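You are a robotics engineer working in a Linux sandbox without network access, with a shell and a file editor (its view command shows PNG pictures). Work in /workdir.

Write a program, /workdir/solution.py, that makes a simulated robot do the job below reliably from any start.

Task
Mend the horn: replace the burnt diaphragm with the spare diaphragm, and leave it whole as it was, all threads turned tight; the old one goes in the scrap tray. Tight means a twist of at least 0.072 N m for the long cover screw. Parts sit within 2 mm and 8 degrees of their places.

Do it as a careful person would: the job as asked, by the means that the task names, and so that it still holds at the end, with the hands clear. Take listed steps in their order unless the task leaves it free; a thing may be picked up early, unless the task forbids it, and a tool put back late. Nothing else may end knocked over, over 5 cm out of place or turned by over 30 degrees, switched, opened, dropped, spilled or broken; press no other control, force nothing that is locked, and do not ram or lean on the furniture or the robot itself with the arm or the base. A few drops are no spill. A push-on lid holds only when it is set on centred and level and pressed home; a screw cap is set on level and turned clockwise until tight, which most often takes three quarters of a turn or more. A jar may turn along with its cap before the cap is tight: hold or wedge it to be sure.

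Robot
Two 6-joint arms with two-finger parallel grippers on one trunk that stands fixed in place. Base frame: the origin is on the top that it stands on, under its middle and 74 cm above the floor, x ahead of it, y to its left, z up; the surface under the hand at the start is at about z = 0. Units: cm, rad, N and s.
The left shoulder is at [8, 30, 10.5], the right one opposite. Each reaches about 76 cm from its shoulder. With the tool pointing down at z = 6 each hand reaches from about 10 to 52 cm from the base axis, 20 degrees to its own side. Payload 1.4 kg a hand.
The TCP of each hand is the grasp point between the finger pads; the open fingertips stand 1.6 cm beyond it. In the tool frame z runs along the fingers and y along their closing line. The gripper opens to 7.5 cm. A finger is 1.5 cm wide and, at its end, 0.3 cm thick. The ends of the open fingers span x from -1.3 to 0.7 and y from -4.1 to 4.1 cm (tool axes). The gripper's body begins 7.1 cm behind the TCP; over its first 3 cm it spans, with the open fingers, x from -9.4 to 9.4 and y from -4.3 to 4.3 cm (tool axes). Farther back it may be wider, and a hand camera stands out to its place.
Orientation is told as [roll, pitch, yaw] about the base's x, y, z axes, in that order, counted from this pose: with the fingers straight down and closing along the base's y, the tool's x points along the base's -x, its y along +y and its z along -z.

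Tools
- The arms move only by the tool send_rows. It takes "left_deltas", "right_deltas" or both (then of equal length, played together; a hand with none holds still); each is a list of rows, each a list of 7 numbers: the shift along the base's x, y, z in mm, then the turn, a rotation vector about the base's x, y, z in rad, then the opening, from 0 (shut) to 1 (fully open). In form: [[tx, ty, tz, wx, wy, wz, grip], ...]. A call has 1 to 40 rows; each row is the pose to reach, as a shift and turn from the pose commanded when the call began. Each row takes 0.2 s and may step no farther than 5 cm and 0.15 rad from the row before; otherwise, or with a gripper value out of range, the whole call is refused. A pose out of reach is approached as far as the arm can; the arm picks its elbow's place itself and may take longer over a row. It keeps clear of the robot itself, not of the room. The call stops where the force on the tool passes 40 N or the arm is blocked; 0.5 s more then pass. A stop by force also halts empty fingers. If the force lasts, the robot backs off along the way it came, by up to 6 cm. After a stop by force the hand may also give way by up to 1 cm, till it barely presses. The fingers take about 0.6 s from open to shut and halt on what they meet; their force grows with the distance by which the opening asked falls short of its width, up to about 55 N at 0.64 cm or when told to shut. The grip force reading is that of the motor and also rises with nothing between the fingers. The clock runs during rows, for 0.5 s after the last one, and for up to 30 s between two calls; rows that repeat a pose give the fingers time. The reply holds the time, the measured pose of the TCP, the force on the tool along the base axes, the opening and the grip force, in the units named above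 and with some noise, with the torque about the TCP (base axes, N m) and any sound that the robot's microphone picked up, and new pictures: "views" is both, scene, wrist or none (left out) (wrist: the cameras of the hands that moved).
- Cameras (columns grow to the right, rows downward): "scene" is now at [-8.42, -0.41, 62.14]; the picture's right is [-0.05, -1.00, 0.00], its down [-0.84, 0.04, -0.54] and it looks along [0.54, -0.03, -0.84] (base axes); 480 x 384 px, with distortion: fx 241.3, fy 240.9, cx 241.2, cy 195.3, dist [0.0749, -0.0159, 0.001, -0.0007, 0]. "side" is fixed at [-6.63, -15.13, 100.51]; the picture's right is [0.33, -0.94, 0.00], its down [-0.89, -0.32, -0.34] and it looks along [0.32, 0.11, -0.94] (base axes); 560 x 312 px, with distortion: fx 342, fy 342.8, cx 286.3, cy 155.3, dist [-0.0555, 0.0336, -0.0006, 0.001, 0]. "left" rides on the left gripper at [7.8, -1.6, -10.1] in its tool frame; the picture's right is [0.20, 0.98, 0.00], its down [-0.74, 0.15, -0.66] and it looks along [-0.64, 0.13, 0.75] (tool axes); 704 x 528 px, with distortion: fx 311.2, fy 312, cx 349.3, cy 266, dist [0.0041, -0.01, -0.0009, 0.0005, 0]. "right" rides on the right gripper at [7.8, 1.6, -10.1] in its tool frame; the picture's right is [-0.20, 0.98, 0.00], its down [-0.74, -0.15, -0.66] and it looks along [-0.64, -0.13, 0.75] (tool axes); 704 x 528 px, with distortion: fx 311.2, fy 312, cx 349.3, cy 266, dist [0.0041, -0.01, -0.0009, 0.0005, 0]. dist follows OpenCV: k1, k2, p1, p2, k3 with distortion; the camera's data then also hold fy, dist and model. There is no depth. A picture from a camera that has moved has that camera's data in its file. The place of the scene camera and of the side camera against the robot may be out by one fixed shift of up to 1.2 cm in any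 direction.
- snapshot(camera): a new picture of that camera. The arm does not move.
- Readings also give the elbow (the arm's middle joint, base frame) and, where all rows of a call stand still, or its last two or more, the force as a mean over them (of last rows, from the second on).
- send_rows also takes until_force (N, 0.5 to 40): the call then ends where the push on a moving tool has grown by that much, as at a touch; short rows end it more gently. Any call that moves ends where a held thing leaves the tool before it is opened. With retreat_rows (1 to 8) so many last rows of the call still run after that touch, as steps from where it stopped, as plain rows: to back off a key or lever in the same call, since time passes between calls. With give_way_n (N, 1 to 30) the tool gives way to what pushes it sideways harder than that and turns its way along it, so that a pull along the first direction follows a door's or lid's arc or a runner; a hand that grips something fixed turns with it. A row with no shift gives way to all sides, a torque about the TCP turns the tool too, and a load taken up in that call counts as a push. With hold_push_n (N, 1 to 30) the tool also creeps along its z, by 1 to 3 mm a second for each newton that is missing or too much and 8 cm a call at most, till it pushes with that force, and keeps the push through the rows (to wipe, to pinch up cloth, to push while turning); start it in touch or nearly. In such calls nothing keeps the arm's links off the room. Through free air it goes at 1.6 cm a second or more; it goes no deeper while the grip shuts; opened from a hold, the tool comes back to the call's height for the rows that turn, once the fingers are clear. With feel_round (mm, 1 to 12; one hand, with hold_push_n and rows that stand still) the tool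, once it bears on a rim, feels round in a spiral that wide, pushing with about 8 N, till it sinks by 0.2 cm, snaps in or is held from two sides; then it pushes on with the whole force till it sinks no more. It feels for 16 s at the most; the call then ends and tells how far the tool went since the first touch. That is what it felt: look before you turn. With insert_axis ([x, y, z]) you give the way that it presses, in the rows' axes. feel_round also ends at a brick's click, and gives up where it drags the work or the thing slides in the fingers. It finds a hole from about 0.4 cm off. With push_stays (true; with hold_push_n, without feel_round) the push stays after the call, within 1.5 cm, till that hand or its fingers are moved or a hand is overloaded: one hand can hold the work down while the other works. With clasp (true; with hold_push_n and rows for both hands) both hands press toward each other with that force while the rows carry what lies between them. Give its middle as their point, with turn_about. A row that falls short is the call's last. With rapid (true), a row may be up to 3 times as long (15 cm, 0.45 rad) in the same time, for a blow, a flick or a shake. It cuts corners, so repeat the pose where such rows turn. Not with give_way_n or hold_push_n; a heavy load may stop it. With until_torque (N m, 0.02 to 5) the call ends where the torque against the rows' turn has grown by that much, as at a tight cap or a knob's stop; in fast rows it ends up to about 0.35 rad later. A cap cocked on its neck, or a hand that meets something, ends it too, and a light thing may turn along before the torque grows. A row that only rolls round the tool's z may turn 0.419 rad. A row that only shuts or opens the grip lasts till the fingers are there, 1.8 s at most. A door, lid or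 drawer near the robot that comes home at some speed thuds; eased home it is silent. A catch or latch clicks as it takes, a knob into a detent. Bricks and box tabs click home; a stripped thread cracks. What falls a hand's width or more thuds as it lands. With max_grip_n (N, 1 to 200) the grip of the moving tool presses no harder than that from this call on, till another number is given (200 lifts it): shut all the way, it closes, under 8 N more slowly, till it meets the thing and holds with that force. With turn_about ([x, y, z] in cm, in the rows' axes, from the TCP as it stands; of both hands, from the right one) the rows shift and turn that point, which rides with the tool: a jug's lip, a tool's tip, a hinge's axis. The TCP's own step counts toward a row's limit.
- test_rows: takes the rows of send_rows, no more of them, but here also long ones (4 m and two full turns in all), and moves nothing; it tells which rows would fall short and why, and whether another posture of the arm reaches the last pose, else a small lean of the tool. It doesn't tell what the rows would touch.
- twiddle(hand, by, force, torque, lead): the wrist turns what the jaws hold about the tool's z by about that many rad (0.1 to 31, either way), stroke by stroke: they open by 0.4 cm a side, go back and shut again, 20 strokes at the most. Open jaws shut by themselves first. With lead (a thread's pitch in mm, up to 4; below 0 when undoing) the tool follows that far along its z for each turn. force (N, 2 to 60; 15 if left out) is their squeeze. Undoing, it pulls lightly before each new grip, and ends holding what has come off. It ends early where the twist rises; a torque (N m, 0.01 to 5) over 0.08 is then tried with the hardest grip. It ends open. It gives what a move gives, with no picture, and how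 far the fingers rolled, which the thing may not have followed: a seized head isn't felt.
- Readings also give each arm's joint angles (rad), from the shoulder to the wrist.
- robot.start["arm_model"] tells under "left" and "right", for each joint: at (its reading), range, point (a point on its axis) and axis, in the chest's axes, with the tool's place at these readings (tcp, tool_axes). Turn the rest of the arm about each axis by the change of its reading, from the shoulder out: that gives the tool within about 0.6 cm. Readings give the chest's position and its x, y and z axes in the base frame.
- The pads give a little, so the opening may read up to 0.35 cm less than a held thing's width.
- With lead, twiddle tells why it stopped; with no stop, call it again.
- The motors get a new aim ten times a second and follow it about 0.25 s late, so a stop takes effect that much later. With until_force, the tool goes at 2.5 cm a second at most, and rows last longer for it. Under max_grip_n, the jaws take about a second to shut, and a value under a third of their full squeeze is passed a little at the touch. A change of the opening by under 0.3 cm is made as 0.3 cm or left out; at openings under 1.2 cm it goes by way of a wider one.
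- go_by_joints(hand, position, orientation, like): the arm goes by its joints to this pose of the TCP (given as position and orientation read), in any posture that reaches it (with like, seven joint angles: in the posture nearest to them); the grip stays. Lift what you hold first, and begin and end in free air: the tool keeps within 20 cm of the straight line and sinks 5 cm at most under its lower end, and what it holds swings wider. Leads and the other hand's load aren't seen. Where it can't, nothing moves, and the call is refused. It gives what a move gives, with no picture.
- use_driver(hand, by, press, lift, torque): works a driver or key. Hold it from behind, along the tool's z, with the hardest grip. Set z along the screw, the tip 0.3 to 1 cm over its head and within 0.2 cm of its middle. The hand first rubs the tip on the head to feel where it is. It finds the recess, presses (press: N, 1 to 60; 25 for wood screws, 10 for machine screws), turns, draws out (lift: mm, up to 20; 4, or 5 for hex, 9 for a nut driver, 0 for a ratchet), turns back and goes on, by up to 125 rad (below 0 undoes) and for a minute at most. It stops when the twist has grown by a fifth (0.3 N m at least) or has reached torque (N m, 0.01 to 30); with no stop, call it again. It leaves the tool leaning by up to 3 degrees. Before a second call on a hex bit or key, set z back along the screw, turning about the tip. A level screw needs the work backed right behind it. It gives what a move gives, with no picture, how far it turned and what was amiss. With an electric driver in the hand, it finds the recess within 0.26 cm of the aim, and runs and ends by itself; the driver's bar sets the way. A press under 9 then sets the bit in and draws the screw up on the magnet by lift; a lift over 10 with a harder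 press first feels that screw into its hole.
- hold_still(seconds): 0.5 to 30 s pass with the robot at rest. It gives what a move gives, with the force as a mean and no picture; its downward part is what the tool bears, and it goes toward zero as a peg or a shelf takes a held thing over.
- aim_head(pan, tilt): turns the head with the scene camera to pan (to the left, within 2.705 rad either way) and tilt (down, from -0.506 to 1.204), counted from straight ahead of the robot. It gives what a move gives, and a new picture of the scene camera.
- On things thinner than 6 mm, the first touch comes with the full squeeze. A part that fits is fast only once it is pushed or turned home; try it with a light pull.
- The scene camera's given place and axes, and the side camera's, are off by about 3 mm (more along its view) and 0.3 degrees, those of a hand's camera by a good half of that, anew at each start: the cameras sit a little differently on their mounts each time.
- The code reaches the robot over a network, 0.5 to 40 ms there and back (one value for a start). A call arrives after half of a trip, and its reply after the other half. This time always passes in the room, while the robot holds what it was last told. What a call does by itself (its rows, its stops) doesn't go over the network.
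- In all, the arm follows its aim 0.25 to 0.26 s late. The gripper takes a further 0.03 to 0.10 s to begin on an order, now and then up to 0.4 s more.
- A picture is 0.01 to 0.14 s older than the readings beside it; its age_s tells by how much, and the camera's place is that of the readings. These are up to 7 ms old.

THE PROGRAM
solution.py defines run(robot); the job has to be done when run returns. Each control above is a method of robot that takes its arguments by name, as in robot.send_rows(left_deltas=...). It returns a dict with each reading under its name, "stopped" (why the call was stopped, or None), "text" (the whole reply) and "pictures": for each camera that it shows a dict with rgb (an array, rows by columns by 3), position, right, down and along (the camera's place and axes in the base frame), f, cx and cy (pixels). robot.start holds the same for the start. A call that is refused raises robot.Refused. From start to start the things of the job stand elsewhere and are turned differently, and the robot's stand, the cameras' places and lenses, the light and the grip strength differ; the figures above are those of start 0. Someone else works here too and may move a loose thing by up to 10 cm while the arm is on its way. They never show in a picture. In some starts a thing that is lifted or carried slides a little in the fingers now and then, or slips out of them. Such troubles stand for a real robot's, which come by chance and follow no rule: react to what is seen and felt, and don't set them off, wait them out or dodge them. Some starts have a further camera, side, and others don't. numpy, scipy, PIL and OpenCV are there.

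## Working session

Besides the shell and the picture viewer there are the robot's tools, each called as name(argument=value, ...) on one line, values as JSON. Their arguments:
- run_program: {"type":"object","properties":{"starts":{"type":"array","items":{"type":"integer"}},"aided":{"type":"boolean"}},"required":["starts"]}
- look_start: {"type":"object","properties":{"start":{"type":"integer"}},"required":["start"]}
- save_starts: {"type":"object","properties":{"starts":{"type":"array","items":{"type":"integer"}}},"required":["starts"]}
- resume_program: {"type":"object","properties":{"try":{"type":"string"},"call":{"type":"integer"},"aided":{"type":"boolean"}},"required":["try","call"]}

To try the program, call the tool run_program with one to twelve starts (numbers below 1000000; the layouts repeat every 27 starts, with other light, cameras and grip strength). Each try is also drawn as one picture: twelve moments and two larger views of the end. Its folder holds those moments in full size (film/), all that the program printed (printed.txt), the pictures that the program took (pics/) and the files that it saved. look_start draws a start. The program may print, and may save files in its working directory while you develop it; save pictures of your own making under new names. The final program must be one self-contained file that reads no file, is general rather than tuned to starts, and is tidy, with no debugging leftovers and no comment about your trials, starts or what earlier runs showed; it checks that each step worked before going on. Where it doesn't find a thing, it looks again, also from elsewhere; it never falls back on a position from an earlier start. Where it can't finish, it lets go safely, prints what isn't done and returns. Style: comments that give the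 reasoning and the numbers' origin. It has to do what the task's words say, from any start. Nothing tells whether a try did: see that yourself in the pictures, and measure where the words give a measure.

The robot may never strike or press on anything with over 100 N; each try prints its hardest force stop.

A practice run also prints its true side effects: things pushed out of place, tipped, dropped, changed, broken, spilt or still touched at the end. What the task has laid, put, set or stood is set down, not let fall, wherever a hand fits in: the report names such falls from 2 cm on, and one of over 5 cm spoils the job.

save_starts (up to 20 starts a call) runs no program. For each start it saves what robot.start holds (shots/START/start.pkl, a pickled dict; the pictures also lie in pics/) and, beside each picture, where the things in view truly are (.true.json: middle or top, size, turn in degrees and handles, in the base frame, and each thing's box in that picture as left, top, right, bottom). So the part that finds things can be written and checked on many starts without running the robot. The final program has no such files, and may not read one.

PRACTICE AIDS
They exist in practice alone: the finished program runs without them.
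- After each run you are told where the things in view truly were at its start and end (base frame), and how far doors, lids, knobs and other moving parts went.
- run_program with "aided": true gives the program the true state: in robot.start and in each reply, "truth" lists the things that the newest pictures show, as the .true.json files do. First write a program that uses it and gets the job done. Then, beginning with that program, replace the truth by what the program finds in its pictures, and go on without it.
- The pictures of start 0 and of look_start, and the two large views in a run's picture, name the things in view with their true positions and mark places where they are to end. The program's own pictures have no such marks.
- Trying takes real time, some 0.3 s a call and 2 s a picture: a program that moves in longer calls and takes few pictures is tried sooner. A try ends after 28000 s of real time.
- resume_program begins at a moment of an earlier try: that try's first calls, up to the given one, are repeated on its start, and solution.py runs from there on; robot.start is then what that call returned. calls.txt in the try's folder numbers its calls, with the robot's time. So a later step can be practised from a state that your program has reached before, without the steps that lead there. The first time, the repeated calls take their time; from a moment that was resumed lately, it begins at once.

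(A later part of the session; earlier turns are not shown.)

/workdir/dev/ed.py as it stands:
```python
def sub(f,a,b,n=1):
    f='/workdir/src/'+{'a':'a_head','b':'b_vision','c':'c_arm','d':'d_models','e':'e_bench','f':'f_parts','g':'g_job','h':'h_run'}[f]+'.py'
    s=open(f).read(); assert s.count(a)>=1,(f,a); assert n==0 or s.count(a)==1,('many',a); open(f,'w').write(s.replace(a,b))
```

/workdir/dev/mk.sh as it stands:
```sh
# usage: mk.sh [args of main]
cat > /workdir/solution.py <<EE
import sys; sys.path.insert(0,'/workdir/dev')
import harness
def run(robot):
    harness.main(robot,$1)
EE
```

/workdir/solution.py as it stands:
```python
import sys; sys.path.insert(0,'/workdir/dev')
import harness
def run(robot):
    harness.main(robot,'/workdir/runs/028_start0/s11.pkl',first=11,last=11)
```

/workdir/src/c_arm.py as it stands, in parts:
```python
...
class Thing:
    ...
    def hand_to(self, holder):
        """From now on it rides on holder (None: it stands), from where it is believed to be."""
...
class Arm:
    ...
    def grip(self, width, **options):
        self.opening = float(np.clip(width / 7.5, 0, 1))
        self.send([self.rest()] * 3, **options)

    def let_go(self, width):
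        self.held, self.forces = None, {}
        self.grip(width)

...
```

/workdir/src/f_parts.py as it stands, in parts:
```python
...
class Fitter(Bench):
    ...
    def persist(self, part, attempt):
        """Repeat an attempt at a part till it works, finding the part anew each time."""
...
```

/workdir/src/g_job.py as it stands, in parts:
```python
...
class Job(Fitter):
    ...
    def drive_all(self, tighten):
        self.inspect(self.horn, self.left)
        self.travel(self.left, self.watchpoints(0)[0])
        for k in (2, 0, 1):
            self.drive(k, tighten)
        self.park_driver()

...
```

```bash
cd /workdir; grep -E "^ *(p |<|>|= right.dip|##|\.M|\.w|X)" runs/030_start0/printed.txt | cut -c1-160
```

```text
> inspect(horn, left) #404 t617
> drive(2, True) #407 t623
 > aim_driver(2, 11.45, (0,0)) #407 t623
 < aim_driver True
 > run_driver(2, 11.10, True) #418 t641
  = right.dip(-1.17, [12.03 -0.05 11.16]) 0.11 at [ 36.03 -12.92  27.1 ] w 4.16 F [-4.2, -1.7, 0.8] calls 3
  p (2, 4, 4) tip [ 34.88 -13.68  10.85] F [1.1, 0.6, 2.7] [-0.01, 0.05, -0.02]
  p (7, 7) tip [ 34.89 -13.69  10.88] F [0.1, -0.6, 2.3] [0.03, -0.06, 0.03]
  p (10, 10) tip [ 34.84 -13.61  10.86] F [0.2, 1.2, 5.3] [0.1, -0.1, -0.05]
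  p (13, 13) tip [ 34.83 -13.67  10.81] F [0.7, -0.7, 8.3] [0.07, -0.1, 0.03]
  p (17, 17) tip [ 34.65 -13.7   10.7 ] F [1.6, 1.4, 10.3] [0.16, -0.14, -0.04]
  p (17, 17) tip [ 34.66 -13.69  10.53] F [1.2, 1.2, 9.9] [0.19, -0.16, 0.01]
  p (17, 17) tip [ 34.65 -13.7   10.44] F [1.9, 1.1, 8.8] [0.22, -0.26, 0.01]
   ## 430 heard: click
  p (17, 17) tip [ 34.64 -13.68  10.43] F [1.5, 1.1, 9.1] [0.11, -0.23, 0.16]
  p (13, 10, 7, 5, 5) tip [ 34.87 -13.61  10.46] F [2.4, 2.3, 1.8] [0.0, -0.09, -0.02]
  p (3, 0, 0) tip [ 34.9  -13.64  10.44] F [-3.1, -2.4, -10.0] [0.03, -0.21, -0.01]
  = right.dip(1.88, [12.03 -0.05 11.16]) -0.02 at [ 35.17 -13.3   28.91] w 4.16 F [0.2, 1.9, -3.9] calls 3
 < run_driver True
> drive(0, True) #436 t660
 > aim_driver(0, 11.45, (0,0)) #436 t660
 < aim_driver True
 > run_driver(0, 11.10, True) #447 t678
  = right.dip(-1.10, [12.08 -0.04 11.1 ]) 0.36 at [42.12 -9.46 27.03] w 4.16 F [-3.9, -1.6, 0.4] calls 3
  p (2, 4, 4) tip [ 41.08 -10.14  10.82] F [0.1, 1.7, 2.1] [-0.01, 0.04, -0.04]
  p (7, 7) tip [ 41.06 -10.23  10.83] F [0.5, 0.9, 3.2] [0.04, -0.02, -0.03]
  p (10, 10) tip [ 41.05 -10.22  10.78] F [2.2, 1.1, 7.3] [0.06, -0.02, 0.0]
  p (13, 13) tip [ 41.01 -10.21  10.71] F [1.0, 2.3, 8.0] [0.11, -0.09, -0.01]
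  p (17, 17) tip [ 40.87 -10.28  10.55] F [1.0, 0.3, 10.7] [0.09, -0.02, 0.03]
  p (17, 17) tip [ 40.85 -10.32  10.44] F [0.4, 0.9, 10.1] [0.15, -0.04, -0.01]
   ## 458 heard: click
  p (17, 17) tip [ 40.79 -10.26  10.32] F [-1.7, -0.5, 8.1] [0.0, -0.13, 0.07]
  p (13, 10, 7, 5, 5) tip [ 41.04 -10.15  10.37] F [-0.2, -0.4, -0.8] [0.02, -0.14, 0.0]
  p (3, 0, 0) tip [ 41.07 -10.26  10.31] F [-0.6, 0.0, -2.9] [-0.02, 0.0, -0.02]
  = right.dip(1.95, [12.08 -0.04 11.1 ]) -0.13 at [41.21 -9.76 28.93] w 4.16 F [1.7, 0.9, -1.6] calls 3
 < run_driver True
> drive(1, True) #464 t696
 > aim_driver(1, 11.45, (0,0)) #464 t696
 < aim_driver True
 > run_driver(1, 11.10, True) #475 t712
  = right.dip(-1.07, [12.04 -0.01 11.13]) 0.05 at [35.99 -5.8  27.06] w 4.16 F [-2.7, -1.9, -4.1] calls 3
  p (2, 4, 4) tip [34.94 -6.58 10.8 ] F [1.0, 0.5, 1.9] [0.01, 0.03, -0.03]
  p (7, 7) tip [34.85 -6.5  10.8 ] F [-2.9, -1.4, -1.5] [0.09, -0.11, -0.01]
  p (10, 10) tip [34.85 -6.51 10.78] F [-0.5, -0.3, 6.1] [0.06, -0.07, 0.0]
  p (13, 13) tip [34.78 -6.54 10.71] F [0.0, 0.8, 6.8] [0.12, -0.05, -0.06]
  p (17, 17) tip [34.63 -6.6  10.59] F [0.6, 1.8, 11.6] [0.12, -0.04, -0.04]
  p (17, 17) tip [34.62 -6.6  10.49] F [1.4, 1.5, 11.6] [0.17, -0.09, -0.02]
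  p (17, 17) tip [34.62 -6.61 10.4 ] F [3.5, -0.5, 12.9] [0.18, 0.37, 0.61]
   ## 487 heard: click
  p (17, 17) tip [34.62 -6.63 10.4 ] F [2.2, 0.6, 11.1] [0.08, -0.09, 0.16]
  p (13, 10, 7, 5, 5) tip [34.81 -6.52 10.42] F [0.4, 0.6, -1.3] [0.07, -0.16, 0.03]
  p (3, 0, 0) tip [34.94 -6.54 10.48] F [-3.8, -2.3, -6.0] [0.02, -0.05, 0.01]
  = right.dip(1.84, [12.04 -0.01 11.13]) -0.11 at [35.13 -6.1  28.99] w 4.16 F [0.6, 1.6, -4.3] calls 3
 < run_driver True
```

```bash
cd /workdir/dev; cat > e3.py <<'E'
from ed import sub
sub('c','''class Belief:''','''class HeldDown(GiveUp):
    """The cover doesn't come up because a screw is in its thread."""


class Belief:''')
sub('f','''                part.hand_to(holder)
                self.held_down = True
            arm.let_go(size.opening)
        arm.dip(3)
        return False
''','''                part.hand_to(holder)
                arm.let_go(size.opening)
                arm.dip(3)
                raise HeldDown('a screw holds the cover down')
            arm.grip(size.opening)
        arm.dip(3)
        return False
''')
sub('g','''        self.persist(self.cover, self.park_part)
''','''        try:
            self.persist(self.cover, self.park_part)
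        except HeldDown:
            self.drive_all(False)
            self.persist(self.cover, self.park_part)

    def close_horn(self):
        # Only in its place do the screws drop into their threads, so a cover that they hold needs no second try.
        with contextlib.suppress(HeldDown):
            self.persist(self.cover, self.install)
''')
sub('g',"('put on the cover', lambda: self.persist(self.cover, self.install)),","('put on the cover', self.close_horn),")
sub('a',"import collections\n","import collections\nimport contextlib\n")
E
python e3.py; bash mk.sh ""
```

```text
(no output)
```

run_program(starts=[1,2], aided=true)

```text
start 1: the program ran to its end; ended at 566 s after 351 calls; force stops 0; side effects: hn drivers power is still touched; picture: runs/031_start1/film.png
truly, at the start (base frame, cm): spare diaphragm middle [18.3, -1.4, 0.8], turned -55.0 degrees; blue driver cover middle [33.2, -5.0, 9.8], turned -90.0 degrees; scrap top [33.8, 23.0, 0.4], turned -90.0 degrees; way bar (green end pushed in: it drives in; red: o middle [36.5, -35.9, 10.8], slid to -0.5 (shut -0.5, open 0.5); electric cross screwdriver middle [36.2, -36.3, 15.9], turned -37.0 degrees; electric cross screwdriver shaft middle [36.1, -36.3, 5.5], turned to 0.1 degrees (shut 0.0, open 360.0); cross screwdriver middle [42.8, -41.3, 10.1], turned -37.0 degrees; tool block middle [39.5, -38.9, 3.5], turned -37.0 degrees; scrap tray middle [33.8, 23.0, 1.5], turned -90.0 degrees; pink packing pad middle [23.3, -23.0, 0.4], turned -90.0 degrees; spirit bottle middle [18.3, -33.0, 4.1], turned -91.0 degrees; speaker horn middle [32.8, -5.0, 4.2], turned -90.0 degrees; screw block middle [21.8, 11.0, 1.3], turned -90.0 degrees; leaflet middle [55.0, -6.4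, 13.3], turned -89.0 degrees
truly, at the end (base frame, cm): spare diaphragm middle [18.3, -1.4, 0.8], turned -55.0 degrees; blue driver cover middle [13.9, -10.5, 2.0], turned -116.0 degrees; long cover screw middle [17.2, -12.1, 1.7], turned 45.0 degrees; burnt diaphragm middle [32.8, -5.0, 8.6], turned -90.0 degrees; scrap top [33.8, 23.0, 0.4], turned -90.0 degrees; electric cross screwdriver middle [26.4, -32.2, 29.4], turned -5.0 degrees; way bar (green end pushed in: it drives in; red: o middle [26.6, -31.6, 24.4], slid to -0.5 (shut -0.5, open 0.5); electric cross screwdriver shaft middle [26.6, -32.0, 19.0], turned to 15548.7 degrees (shut 0.0, open 360.0); speaker horn middle [32.8, -5.0, 4.2], turned -90.0 degrees; screw block middle [21.8, 11.0, 1.3], turned -90.0 degrees; cross screwdriver middle [42.8, -41.3, 10.1], turned -37.0 degrees; leaflet middle [55.0, -6.4, 13.3], turned -89.0 degrees; pink packing pad middle [23.3, -23.0, 0.4], turned -90.0 degrees; spirit bottle middle [18.3, -33.0, 4.1], turned -91.0 degrees; scrap tray middle [33.8, 23.0, 1.5], turned -90.0 degrees; tool block middle [39.5, -38.9, 3.5], turned -37.0 degrees
truly, parts that move: way bar (green end pushed in: it drives in; red: o slides from -5 (shut) to 5 (open) mm: -5 at the start, -5 to -5 on the way, -5 at the end; electric cross screwdriver shaft turns from 0 (shut) to 360 (open) degrees: 0.1 at the start, 0.1 to 15548.7 on the way, 15548.7 at the end
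1 -0.  -0. ] sd [0.3 0.3 0.3 0.2 0.3 0.3] ERR [ -0.  -13.3   0.3] mm yaw -1 tilt 0
  = left.settle([32.41 -5.82 10.34], (0.15,0.15,0.10), 0.03) True at [32.46 -5.87 10.33] w 7.51 F [-1.4, 1.5, 0.2] calls 1
  = left.grip(0) None at [32.44 -5.87 10.33] w 6.00 F [-0.7, 0.2, -1.1] calls 1
  = left.grip(7.50) None at [32.44 -5.87 10.34] w 7.51 F [-1.2, 0.9, -1.6] calls 1
  = left.dip(3) -0.07 at [32.36 -5.79 13.35] w 7.51 F [0.8, -1.9, -0.2] calls 3
 < pick False
< scrap False
> inspect(horn, left) #333 t536
 .  335 l horn 1.00/159 step [-0.6 -0.1 -0.4 -0.   0.   0. ] sd [1.1 1.4 1.4 0.3 0.2 0.1] ERR [ -0.5 -12.2  -0.3] mm yaw -2 tilt 0
> scrap(burnt diaphragm) #335 t539
 > inspect(scrap tray, left) #335 t539
  .  337 l scrap tray 0.78/69 step [-0.2  0.6 -0.5  0.1  0.1  0.1] sd [1.7 1.2 1.5 0.2 0.3 0.3] ERR [ 10.2 -10.9  -0.3] mm yaw -2 tilt 0
 > pick(left, burnt diaphragm, [-0.42  0.53  2.49]) #337 t544
  = left.grip(7.50) None at [32.2  -5.64 15.32] w 7.51 F [-0.1, 0.4, 0.4] calls 1
  .  340 l horn 0.95/99 step [ 0.2 -1.1  1.5 -0.2 -0.2 -0.1] sd [1.6 1.5 1.4 0.2 0.2 0.3] ERR [ -0.5 -12.3  -0.3] mm yaw -2 tilt 0
  .  340 l burnt diaphragm 0.70/58 step [-0.1  0.1  0.1 -0.  -0.   0. ] sd [0.4 0.4 0.4 0.2 0.3 0.3] ERR [ -0.1 -13.2   0.4] mm yaw -1 tilt 0
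  .  342 l horn 0.98/142 step [ 0.   0.  -0.3  0.1  0.1 -0.1] sd [0.3 0.3 0.5 0.1 0.1 0.1] ERR [ -0.5 -12.2  -0.3] mm yaw -2 tilt 0
  .  342 l burnt diaphragm 0.64/54 step [ 0.   0.1 -0.1  0.  -0.  -0. ] sd [0.3 0.3 0.3 0.2 0.3 0.2] ERR [ -0.1 -13.2   0.4] mm yaw -1 tilt 0
  .  344 l horn 0.97/167 step [-0.3 -0.  -0.   0.1  0.1  0. ] sd [0.3 0.3 0.5 0.1 0.1 0.1] ERR [ -0.5 -12.3  -0.3] mm yaw -2 tilt 0
  .  344 l burnt diaphragm 0.76/65 step [-0.1 -0.1  0.   0.   0.  -0.1] sd [0.3 0.3 0.3 0.2 0.3 0.2] ERR [ -0.1 -13.2   0.4] mm yaw -1 tilt 0
  = left.settle([32.4  -5.81 10.34], (0.15,0.15,0.10), 0.03) True at [32.37 -5.76 10.33] w 7.51 F [-1.6, 1.8, -1.1] calls 0
  = left.grip(0) None at [32.4  -5.71 10.34] w 6.00 F [-0.3, -0.2, 0.1] calls 1
  = left.grip(7.50) None at [32.39 -5.73 10.34] w 7.51 F [0.0, 1.1, 0.0] calls 1
  = left.dip(3) 0.18 at [32.3  -5.65 13.05] w 7.51 F [0.1, 0.0, -0.6] calls 3
 < pick False
< scrap False
> inspect(horn, left) #349 t563
 .  351 l horn 1.00/160 step [-0.5  0.2 -0.6 -0.   0.   0.1] sd [1.1 1.3 1.3 0.3 0.2 0.1] ERR [ -0.6 -12.3  -0.3] mm yaw -2 tilt 0
FAILED lay the burnt diaphragm in the scrap tray GiveUp('the burnt diaphragm could not be moved')
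['main', '<lambda>', 'persist']

start 2: the program ran to its end; ended at 739 s after 483 calls; force stops 0; side effects: hn drivers power is still touched; picture: runs/031_start2/film.png
truly, at the start (base frame, cm): spare diaphragm middle [28.2, -25.3, 1.4], turned 131.0 degrees; blue driver cover middle [38.2, -10.0, 9.8], turned -90.0 degrees; scrap top [38.8, 18.0, 0.4], turned -90.0 degrees; pink packing pad middle [32.9, -26.0, 0.4], turned -109.0 degrees; way bar (green end pushed in: it drives in; red: o middle [41.6, -44.1, 10.8], slid to -0.5 (shut -0.5, open 0.5); scrap tray middle [38.8, 18.0, 1.5], turned -90.0 degrees; electric cross screwdriver middle [41.5, -44.6, 15.9], turned -13.0 degrees; electric cross screwdriver shaft middle [41.4, -44.6, 5.5], turned to 0.1 degrees (shut 0.0, open 360.0); tool block middle [45.5, -45.6, 3.5], turned -13.0 degrees; cross screwdriver middle [49.5, -46.6, 10.1], turned -13.0 degrees; spirit bottle middle [23.3, -38.0, 4.1], turned -91.0 degrees; speaker horn middle [37.8, -10.0, 4.2], turned -90.0 degrees; leaflet middle [60.9, -10.5, 13.3], turned -90.0 degrees; screw block middle [26.8, 6.0, 1.3], turned -90.0 degrees
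truly, at the end (base frame, cm): spare diaphragm middle [37.9, -10.2, 8.8], turned -107.0 degrees; clamping ring middle [14.4, -15.6, 0.5], turned -117.0 degrees; blue driver cover middle [31.4, 35.1, 2.0], turned -27.0 degrees; burnt diaphragm middle [39.8, 17.9, 1.2], turned -57.0 degrees; scrap top [38.9, 18.0, 0.4], turned -90.0 degrees; electric cross screwdriver middle [25.3, -33.0, 29.4], turned -8.0 degrees; way bar (green end pushed in: it drives in; red: o middle [25.4, -32.5, 24.4], slid to -0.5 (shut -0.5, open 0.5); electric cross screwdriver shaft middle [25.4, -33.0, 19.0], turned to 16108.1 degrees (shut 0.0, open 360.0); speaker horn middle [37.8, -10.0, 4.2], turned -90.0 degrees; screw block middle [26.8, 6.0, 1.3], turned -90.0 degrees; scrap tray middle [38.9, 18.0, 1.5], turned -90.0 degrees; pink packing pad middle [32.9, -26.0, 0.4], turned -110.0 degrees; spirit bottle middle [23.3, -38.0, 4.1], turned -91.0 degrees; leaflet middle [60.9, -10.5, 13.3], turned -90.0 degrees; cross screwdriver middle [49.5, -46.6, 10.1], turned -13.0 degrees; tool block middle [45.5, -45.6, 3.5], turned -13.0 degrees
truly, parts that move: way bar (green end pushed in: it drives in; red: o slides from -5 (shut) to 5 (open) mm: -5 at the start, -5 to -5 on the way, -5 at the end; electric cross screwdriver shaft turns from 0 (shut) to 360 (open) degrees: 0.1 at the start, 0.1 to 16108.1 on the way, 16108.1 at the end
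  0.2  0.5] mm yaw 17 tilt 1
  .  461 l horn 0.97/180 step [ 0.4  0.3  0.1 -0.  -0.   0. ] sd [0.3 0.3 0.5 0.1 0.1 0.1] ERR [-2.3  0.3 -0.2] mm yaw -1 tilt 0
  X  461 l spare diaphragm 0.34/34 step [ 0.2  0.2 -0.   0.  -0.   0. ] sd [0.3 0.3 0.3 0.2 0.2 0.3] ERR [-1.8  0.2  0.5] mm yaw 17 tilt 1
  = left.settle([37.29 -9.65 10.54], (0.15,0.15,0.10), 0.03) True at [37.34 -9.67 10.56] w 7.46 F [-0.6, 1.3, 0.2] calls 1
  = left.grip(0) None at [37.27 -9.62 10.42] w 5.95 F [-3.3, 2.2, -0.9] calls 1
  = left.grip(7.50) None at [37.27 -9.61 10.42] w 7.46 F [1.3, -1.6, -0.5] calls 1
  = left.dip(3) 0.23 at [37.27 -9.49 13.14] w 7.46 F [1.4, -3.3, -0.4] calls 3
 < pick False
< install False
> inspect(horn, left) #467 t716
 .  469 l horn 0.98/234 step [-0.2 -0.1 -0.5  0.   0.   0. ] sd [0.7 0.8 1.5 0.2 0.2 0.1] ERR [-2.3  0.3 -0.2] mm yaw -1 tilt 0
> install(spare diaphragm) #469 t719
 > pick(left, spare diaphragm, [-0.42  0.53  2.49]) #469 t719
  = left.grip(7.50) None at [37.14 -9.39 15.61] w 7.46 F [-0.6, 0.8, -0.9] calls 1
  .  472 l horn 0.93/91 step [-0.2 -0.1  0.8 -0.1 -0.1 -0. ] sd [0.7 0.8 1.3 0.2 0.2 0.1] ERR [-2.3  0.3 -0.2] mm yaw -1 tilt 0
  .  472 l spare diaphragm 0.64/70 step [ 0.  0. -0. -0.  0.  0.] sd [0.4 0.4 0.4 0.2 0.2 0.3] ERR [-1.8  0.2  0.5] mm yaw 17 tilt 1
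  .  474 l horn 0.96/165 step [-0.1 -0.  -0.3  0.   0.   0. ] sd [0.3 0.4 0.6 0.1 0.1 0.1] ERR [-2.3  0.3 -0.2] mm yaw -1 tilt 0
  .  474 l spare diaphragm 0.52/50 step [ 0.  -0.  -0.1 -0.  -0.  -0. ] sd [0.3 0.3 0.3 0.2 0.2 0.3] ERR [-1.8  0.2  0.5] mm yaw 17 tilt 1
  .  476 l horn 0.97/178 step [ 0.5  0.3 -0.   0.  -0.   0. ] sd [0.3 0.3 0.5 0.1 0.1 0.1] ERR [-2.2  0.3 -0.2] mm yaw -1 tilt 0
  X  476 l spare diaphragm 0.37/37 step [ 0.2  0.2  0.   0.  -0.   0. ] sd [0.3 0.3 0.3 0.2 0.2 0.2] ERR [-1.8  0.2  0.5] mm yaw 17 tilt 1
  = left.settle([37.29 -9.65 10.53], (0.15,0.15,0.10), 0.03) True at [37.33 -9.68 10.56] w 7.46 F [-2.1, 2.4, -0.9] calls 0
  = left.grip(0) None at [37.34 -9.69 10.61] w 5.98 F [2.3, -2.2, 1.2] calls 1
  = left.grip(7.50) None at [37.33 -9.69 10.6 ] w 7.46 F [1.0, -2.2, 0.4] calls 1
  = left.dip(3) -0.20 at [37.28 -9.53 13.73] w 7.46 F [1.1, -1.9, 0.8] calls 3
 < pick False
< install False
> inspect(horn, left) #481 t736
 .  483 l horn 0.99/235 step [-0.   0.3 -0.5  0.1  0.   0. ] sd [0.7 0.8 1.5 0.2 0.2 0.1] ERR [-2.2  0.3 -0.2] mm yaw -1 tilt 0
FAILED put in the spare diaphragm GiveUp('the spare diaphragm could not be moved')
['main', '<lambda>', 'persist']
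```

```bash
cd /workdir; cat > dev/lg.sh <<'E'
# usage: lg.sh RUN [from-step] [to-step]  brief log
f=/workdir/runs/$1/printed.txt
sed -n "/=== STEP ${2:-0} /,/=== STEP ${3:-99} /p" $f | cut -c1-${W:-170}
E
grep -E "STEP|FAILED" runs/031_start[12]/printed.txt; bash dev/lg.sh 031_start1 5 7 | head -70
```

```text
runs/031_start1/printed.txt:=== STEP 0 find the things call 0 t 0.0 real 0
runs/031_start1/printed.txt:=== STEP 1 lay the spare diaphragm ready call 18 t 50.2 real 26
runs/031_start1/printed.txt:=== STEP 2 take the driver call 35 t 76.9 real 42
runs/031_start1/printed.txt:=== STEP 3 undo the cover screws call 57 t 122.2 real 70
runs/031_start1/printed.txt:=== STEP 4 take off the cover call 151 t 253.4 real 249
runs/031_start1/printed.txt:=== STEP 5 take out the ring call 179 t 293.5 real 310
runs/031_start1/printed.txt:=== STEP 6 lay the burnt diaphragm in the scrap tray call 238 t 377.9 real 390
runs/031_start1/printed.txt:FAILED lay the burnt diaphragm in the scrap tray GiveUp('the burnt diaphragm could not be moved')
runs/031_start2/printed.txt:=== STEP 0 find the things call 0 t 0.0 real 0
runs/031_start2/printed.txt:=== STEP 1 lay the spare diaphragm ready call 15 t 46.5 real 23
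runs/031_start2/printed.txt:=== STEP 2 take the driver call 58 t 122.2 real 70
runs/031_start2/printed.txt:=== STEP 3 undo the cover screws call 73 t 148.4 real 89
runs/031_start2/printed.txt:=== STEP 4 take off the cover call 164 t 273.9 real 261
runs/031_start2/printed.txt:=== STEP 5 take out the ring call 189 t 313.5 real 328
runs/031_start2/printed.txt:=== STEP 6 lay the burnt diaphragm in the scrap tray call 228 t 375.2 real 387
runs/031_start2/printed.txt:=== STEP 7 put in the spare diaphragm call 290 t 479.8 real 498
runs/031_start2/printed.txt:FAILED put in the spare diaphragm GiveUp('the spare diaphragm could not be moved')
=== STEP 5 take out the ring call 179 t 293.5 real 310
> park_part(ring) #179 t294
 = waiting_place(ring, (left)) (left,[-0.37  0.57  2.24],[30.84 37.68  0.  ]) 
 > pick(left, ring, [-0.37  0.57  2.24]) #179 t294
  = left.grip(7.50) None at [32.3  -5.54 15.89] w 7.51 F [0.4, -0.4, 0.2] calls 1
  .  182 l horn 0.95/61 step [ 1.1 -0.3  0.8 -0.1 -0.1  0. ] sd [1.8 1.7 1.2 0.2 0.2 0.3] ERR [ -1.4 -12.9  -0.5] mm yaw -2 tilt 0
  .  182 l ring 0.69/132 step [ 0.3 -0.3  0.1  0.1  0.1  0. ] sd [1.1 1.  0.4 0.2 0.2 1.7] ERR [ -1.1 -13.3  -0.5] mm yaw -2 tilt 0
  .  184 l horn 0.94/105 step [-1.1 -0.8  0.   0.   0.  -0.2] sd [0.5 0.5 0.6 0.2 0.2 0.2] ERR [ -1.4 -13.   -0.5] mm yaw -2 tilt 0
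  .  184 l ring 0.75/141 step [-0.5 -0.2  0.1  0.1  0.  -0. ] sd [0.4 0.4 0.3 0.2 0.2 1.7] ERR [ -1.2 -13.3  -0.4] mm yaw -2 tilt 0
  .  186 l horn 0.99/174 step [-0.5 -0.1 -0.2  0.1  0.1 -0. ] sd [0.5 0.4 0.5 0.1 0.1 0.2] ERR [ -1.4 -13.2  -0.5] mm yaw -2 tilt 0
  .  186 l ring 0.84/156 step [-0.1 -0.1  0.1  0.   0.  -0. ] sd [0.3 0.3 0.3 0.2 0.2 1.7] ERR [ -1.2 -13.5  -0.4] mm yaw -2 tilt 0
  = left.settle([32.34 -5.77 11.25], (0.15,0.15,0.10), 0.03) True at [32.38 -5.81 11.17] w 7.51 F [-2.2, 2.5, -1.8] calls 3
  = left.grip(0) None at [32.42 -5.83 11.23] w 6.03 F [-2.3, 1.2, -0.9] calls 1
  = left.grip(7.50) None at [32.42 -5.85 11.3 ] w 7.51 F [-2.2, 2.5, -2.0] calls 1
  = left.dip(3) -0.15 at [32.26 -5.69 14.28] w 7.51 F [1.2, -1.3, -0.3] calls 3
 < pick False
< park_part False
> inspect(horn, left) #194 t314
 .  196 l horn 1.00/138 step [-0.2  2.2 -0.8  0.2 -0.   0.2] sd [1.3 1.6 1.5 0.3 0.2 0.2] ERR [ -1.3 -13.   -0.5] mm yaw -2 tilt 0
> park_part(ring) #196 t317
 = waiting_place(ring, (left)) (left,[-0.37  0.57  2.24],[30.84 37.68  0.  ]) 
 > pick(left, ring, [-0.37  0.57  2.24]) #196 t317
  = left.grip(7.50) None at [32.1  -5.33 16.1 ] w 7.51 F [-1.0, 0.9, -0.1] calls 1
  .  199 l horn 0.95/70 step [ 0.4 -1.4  1.1 -0.2 -0.1 -0.1] sd [1.3 1.5 1.6 0.3 0.2 0.2] ERR [ -1.3 -13.   -0.5] mm yaw -2 tilt 0
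  .  199 l ring 0.64/124 step [-0.1  0.1  0.   0.   0.  -0. ] sd [0.4 0.4 0.4 0.2 0.2 1.7] ERR [ -1.1 -13.3  -0.4] mm yaw -2 tilt 0
  .  201 l horn 0.96/109 step [ 0.  -0.3 -0.1 -0.   0.1 -0. ] sd [0.3 0.3 0.5 0.1 0.1 0.2] ERR [ -1.3 -13.1  -0.5] mm yaw -2 tilt 0
  .  201 l ring 0.72/135 step [-0.  -0.   0.   0.   0.1  0. ] sd [0.3 0.3 0.3 0.2 0.2 1.7] ERR [ -1.1 -13.3  -0.4] mm yaw -2 tilt 0
  .  203 l horn 0.98/167 step [ 0.2  0.4 -0.3 -0.   0.1  0. ] sd [0.3 0.3 0.5 0.1 0.1 0.1] ERR [ -1.2 -12.9  -0.5] mm yaw -2 tilt 0
  .  203 l ring 0.83/155 step [ 0.2  0.4 -0.   0.  -0.   0. ] sd [0.3 0.3 0.3 0.2 0.1 1.7] ERR [ -1.  -13.1  -0.4] mm yaw -2 tilt 0
  = left.settle([32.36 -5.73 11.26], (0.15,0.15,0.10), 0.03) True at [32.27 -5.67 11.28] w 7.51 F [-1.5, 1.1, -0.3] calls 4
  = left.grip(0) None at [32.29 -5.65 11.26] w 5.92 F [-0.7, 2.4, -1.3] calls 1
  = left.grip(7.50) None at [32.29 -5.65 11.26] w 7.51 F [-0.6, 0.6, 0.2] calls 1
  = left.dip(3) -0.15 at [32.13 -5.49 14.31] w 7.51 F [1.1, -2.0, 0.2] calls 3
 < pick False
< park_part False
> inspect(horn, left) #212 t338
 .  214 l horn 1.00/142 step [-0.1  0.8 -0.4  0.1 -0.1  0.1] sd [1.3 1.5 1.4 0.3 0.2 0.2] ERR [ -1.1 -12.7  -0.5] mm yaw -2 tilt 0
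> park_part(ring) #214 t341
 = waiting_place(ring, (left)) (left,[-0.37  0.57  2.24],[30.84 37.68  0.  ]) 
 > pick(left, ring, [-0.37  0.57  2.24]) #214 t341
  = left.grip(7.50) None at [32.14 -5.28 15.95] w 7.51 F [-1.8, 1.2, -1.0] calls 1
  .  217 l horn 0.96/73 step [ 0.5 -0.8  0.6 -0.1 -0.1 -0.1] sd [1.3 1.4 1.6 0.3 0.2 0.2] ERR [ -1.1 -12.7  -0.5] mm yaw -2 tilt 0
  .  217 l ring 0.69/132 step [ 0.  -0.1 -0.   0.   0.  -0. ] sd [0.3 0.3 0.3 0.2 0.2 1.7] ERR [ -1.  -12.9  -0.4] mm yaw -2 tilt 0
  .  219 l horn 0.96/112 step [-0.  -0.2  0.1 -0.   0.1 -0. ] sd [0.3 0.3 0.5 0.1 0.1 0.2] ERR [ -1.1 -12.7  -0.5] mm yaw -2 tilt 0
  .  219 l ring 0.71/134 step [-0.  0.  0.  0.  0.  0.] sd [0.3 0.3 0.3 0.1 0.1 1.7] ERR [ -1.  -12.9  -0.4] mm yaw -2 tilt 0
  .  221 l horn 0.98/166 step [-0.1  0.2 -0.   0.   0.1  0. ] sd [0.3 0.3 0.5 0.1 0.1 0.1] ERR [ -1.1 -12.7  -0.5] mm yaw -2 tilt 0
  .  221 l ring 0.89/165 step [ 0.   0.2  0.1 -0.  -0.   0. ] sd [0.3 0.3 0.3 0.1 0.1 1.7] ERR [ -1.  -12.9  -0.3] mm yaw -2 tilt 0
  = left.settle([32.36 -5.71 11.26], (0.15,0.15,0.10), 0.03) True at [32.43 -5.78 11.3 ] w 7.51 F [-1.1, 1.3, -0.4] calls 0
  = left.grip(0) None at [32.45 -5.83 11.32] w 5.42 F [-2.9, 3.3, 0.7] calls 1
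  = left.dip(3) 0.03 at [32.3  -5.67 14.18] w 5.31 F [0.5, -1.5, -0.2] calls 3
  .  226 l ring 0.81/155 step [ 0.8 -0.5  0.2 -0.1 -0.2 -0. ] sd [1.3 1.5 1.3 1.9 1.5 2.5] ERR [ -1.  -12.7   0.8] mm yaw -4 tilt 4
  .  226 l horn 0.95/108 step [-0.1 -0.3  0.4 -0.  -0.  -0.1] sd [0.3 0.3 0.6 0.1 0.1 0.1] ERR [ -1.  -12.6  -0.5] mm yaw -2 tilt 0
 < pick True
 > set_down(left, [30.84 37.68  0.  ]) #226 t358
  .  228 l ring 0.79/154 step [-0.   0.   0.1 -0.3 -0.1 -0. ] sd [0.8 1.1 1.2 1.5 1.1 2.6] ERR [14.9 -9.8  0.1] mm yaw -3 tilt 12
  = left.dip(-1.23) 0.13 at [30.32 37.33  2.22] w 5.31 F [-2.0, 0.2, 1.4] calls 3
  = left.grip(7.50) None at [30.32 37.32  2.18] w 7.51 F [0.1, 0.5, 0.2] calls 1
  = left.dip(3.50) 0.06 at [31.19 37.65  5.49] w 7.51 F [0.5, 0.5, -0.2] calls 3
  .  237 l ring 0.76/172 step [ 0.7  0.2 -0.2 -0.1 -0.1  0.1] sd [4.4 4.5 2.1 0.4 0.3 1.8] ERR [14.2 -9.  -0.5] mm yaw -4 tilt 0
  = left.grip(7.50) None at [31.23 37.63  5.56] w 7.51 F [1.8, -0.3, -0.8] calls 1
< park_part True
=== STEP 6 lay the burnt diaphragm in the scrap tray call 238 t 377.9 real 390
> scrap(burnt diaphragm) #238 t378
 > inspect(scrap tray, left) #238 t378
  .  240 l scrap tray 0.92/71 step [ -4.2 -23.3  -1.8   0.1   0.4  -3.3] sd [12.2 12.2  1.4  0.2  0.4  5.7] ERR [ 10.3 -10.9  -0. ] mm yaw -2 tilt 0
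 > pick(left, burnt diaphragm, [-0.42  0.53  2.49]) #240 t383
  = left.grip(7.50) None at [32.12 -5.56 15.21] w 7.51 F [0.9, 0.1, 0.9] calls 1
  .  243 l horn 0.88/96 step [ 1.5 -0.8  2.4 -0.3 -0.3  0. ] sd [2.7 2.4 1.5 0.3 0.2 0.4] ERR [ -1.  -12.6  -0.5] mm yaw -2 tilt 0
  .  243 l burnt diaphragm 0.74/62 step [ 0.1 -0.2  0.1 -0.   0.   1. ] sd [1.  1.  0.4 0.2 0.2 1.7] ERR [ -0.9 -12.9   0.1] mm yaw -1 tilt 0
  .  245 l horn 0.96/125 step [ 0.1 -0.3 -0.   0.   0.1 -0. ] sd [0.4 0.4 0.5 0.1 0.1 0.2] ERR [ -1.  -12.6  -0.5] mm yaw -2 tilt 0
```

View /workdir/runs/031_start1/film.png

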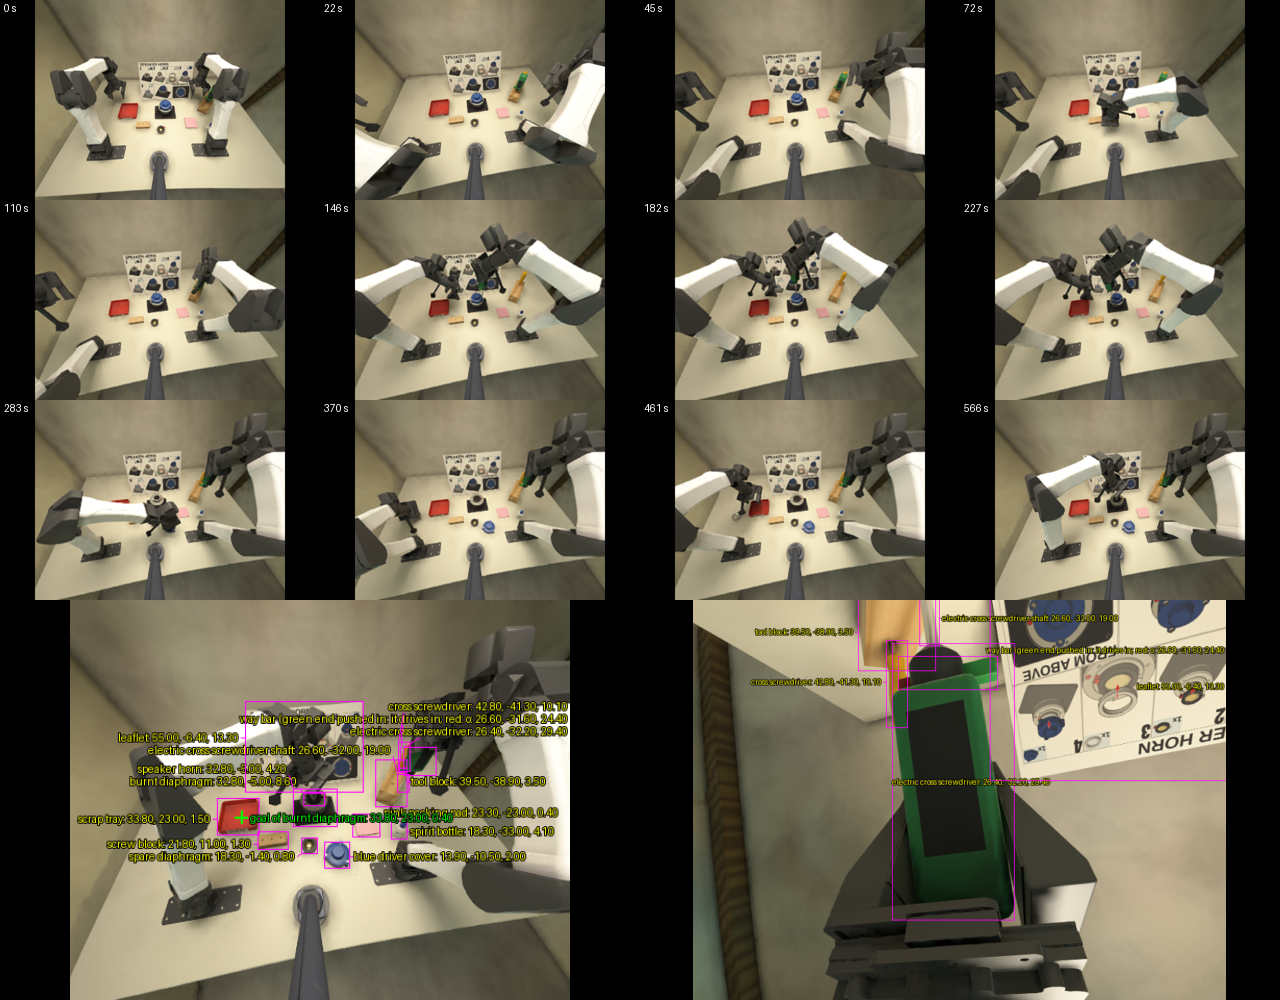

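```bash
cd /workdir; sed -n '186,194p;220,226p' runs/031_start1/calls.txt | cut -c1-250; grep -h "left.grip(0)\|right.grip(0)" runs/031_start[12]/printed.txt runs/02[678]_start0/printed.txt | cut -c1-120; grep -A2 "grip(0)" runs/031_start2/printed.txt | grep -c dip
```

```text
186 304.8 s send_rows
187 306.0 s send_rows
188 306.9 s send_rows
189 307.9 s send_rows
190 309.0 s send_rows
191 310.2 s send_rows
192 312.3 s send_rows
193 313.2 s send_rows
194 314.2 s send_rows
220 350.9 s send_rows
221 351.7 s send_rows
222 353.4 s send_rows
223 355.6 s send_rows
224 356.5 s send_rows
225 357.4 s send_rows
226 358.2 s send_rows
  = right.grip(0) None at [18.37 -1.84  2.72] w 6.03 F [-0.2, 0.1, -0.7] calls 1
= right.grip(0) None at [ 35.26 -38.21  16.96] w 4.18 F [0.0, -0.1, 0.8] calls 1
  = left.grip(0) None at [32.22 -5.82 12.19] w 3.92 F [-1.2, -0.8, 0.0] calls 1
  = left.grip(0) None at [32.42 -5.83 11.23] w 6.03 F [-2.3, 1.2, -0.9] calls 1
  = left.grip(0) None at [32.29 -5.65 11.26] w 5.92 F [-0.7, 2.4, -1.3] calls 1
  = left.grip(0) None at [32.45 -5.83 11.32] w 5.42 F [-2.9, 3.3, 0.7] calls 1
  = left.grip(0) None at [32.25 -5.81 10.39] w 6.03 F [1.4, -0.5, -0.1] calls 1
  = left.grip(0) None at [32.27 -5.85 10.37] w 6.00 F [-0.8, 1.6, -1.3] calls 1
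  = left.grip(0) None at [32.26 -5.65 10.29] w 6.00 F [-0.6, -0.2, 0.0] calls 1
  = left.grip(0) None at [32.33 -5.75 10.37] w 6.00 F [-1.6, 1.6, -1.6] calls 1
  = left.grip(0) None at [32.36 -5.79 10.31] w 6.00 F [-0.7, 0.8, -0.6] calls 1
  = left.grip(0) None at [32.44 -5.87 10.33] w 6.00 F [-0.7, 0.2, -1.1] calls 1
  = left.grip(0) None at [32.4  -5.71 10.34] w 6.00 F [-0.3, -0.2, 0.1] calls 1
  = right.grip(0) None at [ 27.13 -25.28   2.95] w 6.05 F [1.4, 1.2, 1.4] calls 1
  = right.grip(0) None at [ 27.15 -25.17   2.85] w 5.70 F [2.6, 1.1, 0.2] calls 1
= right.grip(0) None at [ 42.   -45.02  17.07] w 4.18 F [0.1, 0.0, 0.0] calls 1
  = left.grip(0) None at [37.34 -9.6  12.25] w 3.97 F [-0.1, 0.2, 0.4] calls 1
  = left.grip(0) None at [37.18 -9.5  11.05] w 6.00 F [1.5, -1.1, 1.1] calls 1
  = left.grip(0) None at [37.17 -9.36 11.15] w 5.50 F [2.1, -2.1, 1.3] calls 1
  = left.grip(0) None at [37.16 -9.64 10.33] w 5.97 F [-1.9, 2.0, -0.1] calls 1
  = left.grip(0) None at [37.07 -9.41 10.16] w 5.97 F [2.1, -2.1, 1.3] calls 1
  = left.grip(0) None at [37.28 -9.53 10.32] w 5.70 F [-1.6, 0.2, 0.1] calls 1
  = left.grip(0) None at [ 22.11 -12.5    2.78] w 5.73 F [0.1, 0.0, -0.5] calls 1
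  = left.grip(0) None at [37.19 -9.34 10.47] w 5.50 F [-0.9, 2.0, 0.7] calls 1
  = left.grip(0) None at [37.23 -9.36 10.5 ] w 5.95 F [2.0, -2.1, 0.6] calls 1
  = left.grip(0) None at [37.29 -9.33 10.47] w 5.66 F [-2.1, 2.4, -1.6] calls 1
  = left.grip(0) None at [37.32 -9.63 10.49] w 6.54 F [-1.2, -0.2, 0.2] calls 1
  = left.grip(0) None at [37.27 -9.62 10.42] w 5.95 F [-3.3, 2.2, -0.9] calls 1
  = left.grip(0) None at [37.34 -9.69 10.61] w 5.98 F [2.3, -2.2, 1.2] calls 1
= right.grip(0) None at [ 43.58 -43.59  16.97] w 4.16 F [-2.4, 0.2, -0.3] calls 1
  = left.grip(0) None at [36.6  -9.55 12.19] w 3.92 F [-2.2, 2.6, 0.2] calls 1
  = left.grip(0) None at [36.62 -9.59 11.34] w 0.03 F [-2.4, 3.2, -1.5] calls 1
  = left.grip(0) None at [36.7  -9.75 11.32] w 0.00 F [-1.6, 1.0, -0.8] calls 1
  = left.grip(0) None at [36.46 -9.43 10.9 ] w 3.86 F [-1.1, 1.5, 1.4] calls 1
  = left.grip(0) None at [36.79 -9.89 11.29] w 0.00 F [1.2, 0.4, -0.9] calls 1
  = left.grip(0) None at [36.56 -9.75 11.19] w 5.43 F [0.1, 0.7, 0.4] calls 1
  = left.grip(0) None at [36.6  -9.64 10.38] w 0.00 F [-0.9, 1.5, -1.2] calls 1
  = left.grip(0) None at [36.35 -9.56  9.99] w 0.00 F [-0.6, 0.6, 0.9] calls 1
  = left.grip(0) None at [36.62 -9.35 10.25] w 0.00 F [-1.6, 0.7, -0.6] calls 1
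  = left.grip(0) None at [36.41 -9.67 10.35] w 0.00 F [-1.6, 1.9, -0.7] calls 1
  = left.grip(0) None at [36.22 -9.37 10.24] w 0.00 F [0.4, 1.0, 0.1] calls 1
  = left.grip(0) None at [36.46 -9.52 10.22] w 0.00 F [0.2, 0.0, 0.0] calls 1
  = left.grip(0) None at [36.32 -9.48 10.16] w 0.00 F [-1.1, 1.4, 0.6] calls 1
  = left.grip(0) None at [36.65 -9.72 12.2 ] w 3.92 F [-1.0, 1.3, 0.4] calls 1
  = left.grip(0) None at [36.54 -9.6  11.18] w 5.45 F [-0.7, 1.9, -0.3] calls 1
  = left.grip(0) None at [36.48 -9.46 10.06] w 5.48 F [-1.7, 1.0, -0.1] calls 1
  = left.grip(0) None at [ 17.41 -11.57   3.11] w 5.35 F [-0.3, 1.2, 0.6] calls 1
  = left.grip(0) None at [25.04 -7.23  2.19] w 5.51 F [-1.1, 2.8, 0.7] calls 1
  = left.grip(0) None at [36.92 -9.95 11.35] w 5.45 F [0.2, 1.4, 0.1] calls 1
  = left.grip(0) None at [30.86 35.06  4.39] w 3.92 F [-0.2, 0.0, 3.0] calls 1
  = left.grip(0) None at [36.52 -9.68 12.37] w 3.89 F [-0.2, -0.5, -0.1] calls 1
  = left.grip(0) None at [30.93 35.12  4.46] w 3.94 F [1.4, 0.9, -0.3] calls 1
= left.grip(0) None at [20.22 -1.36 25.23] w 5.70 F [-0.5, 0.2, -1.0] calls 1
16
```

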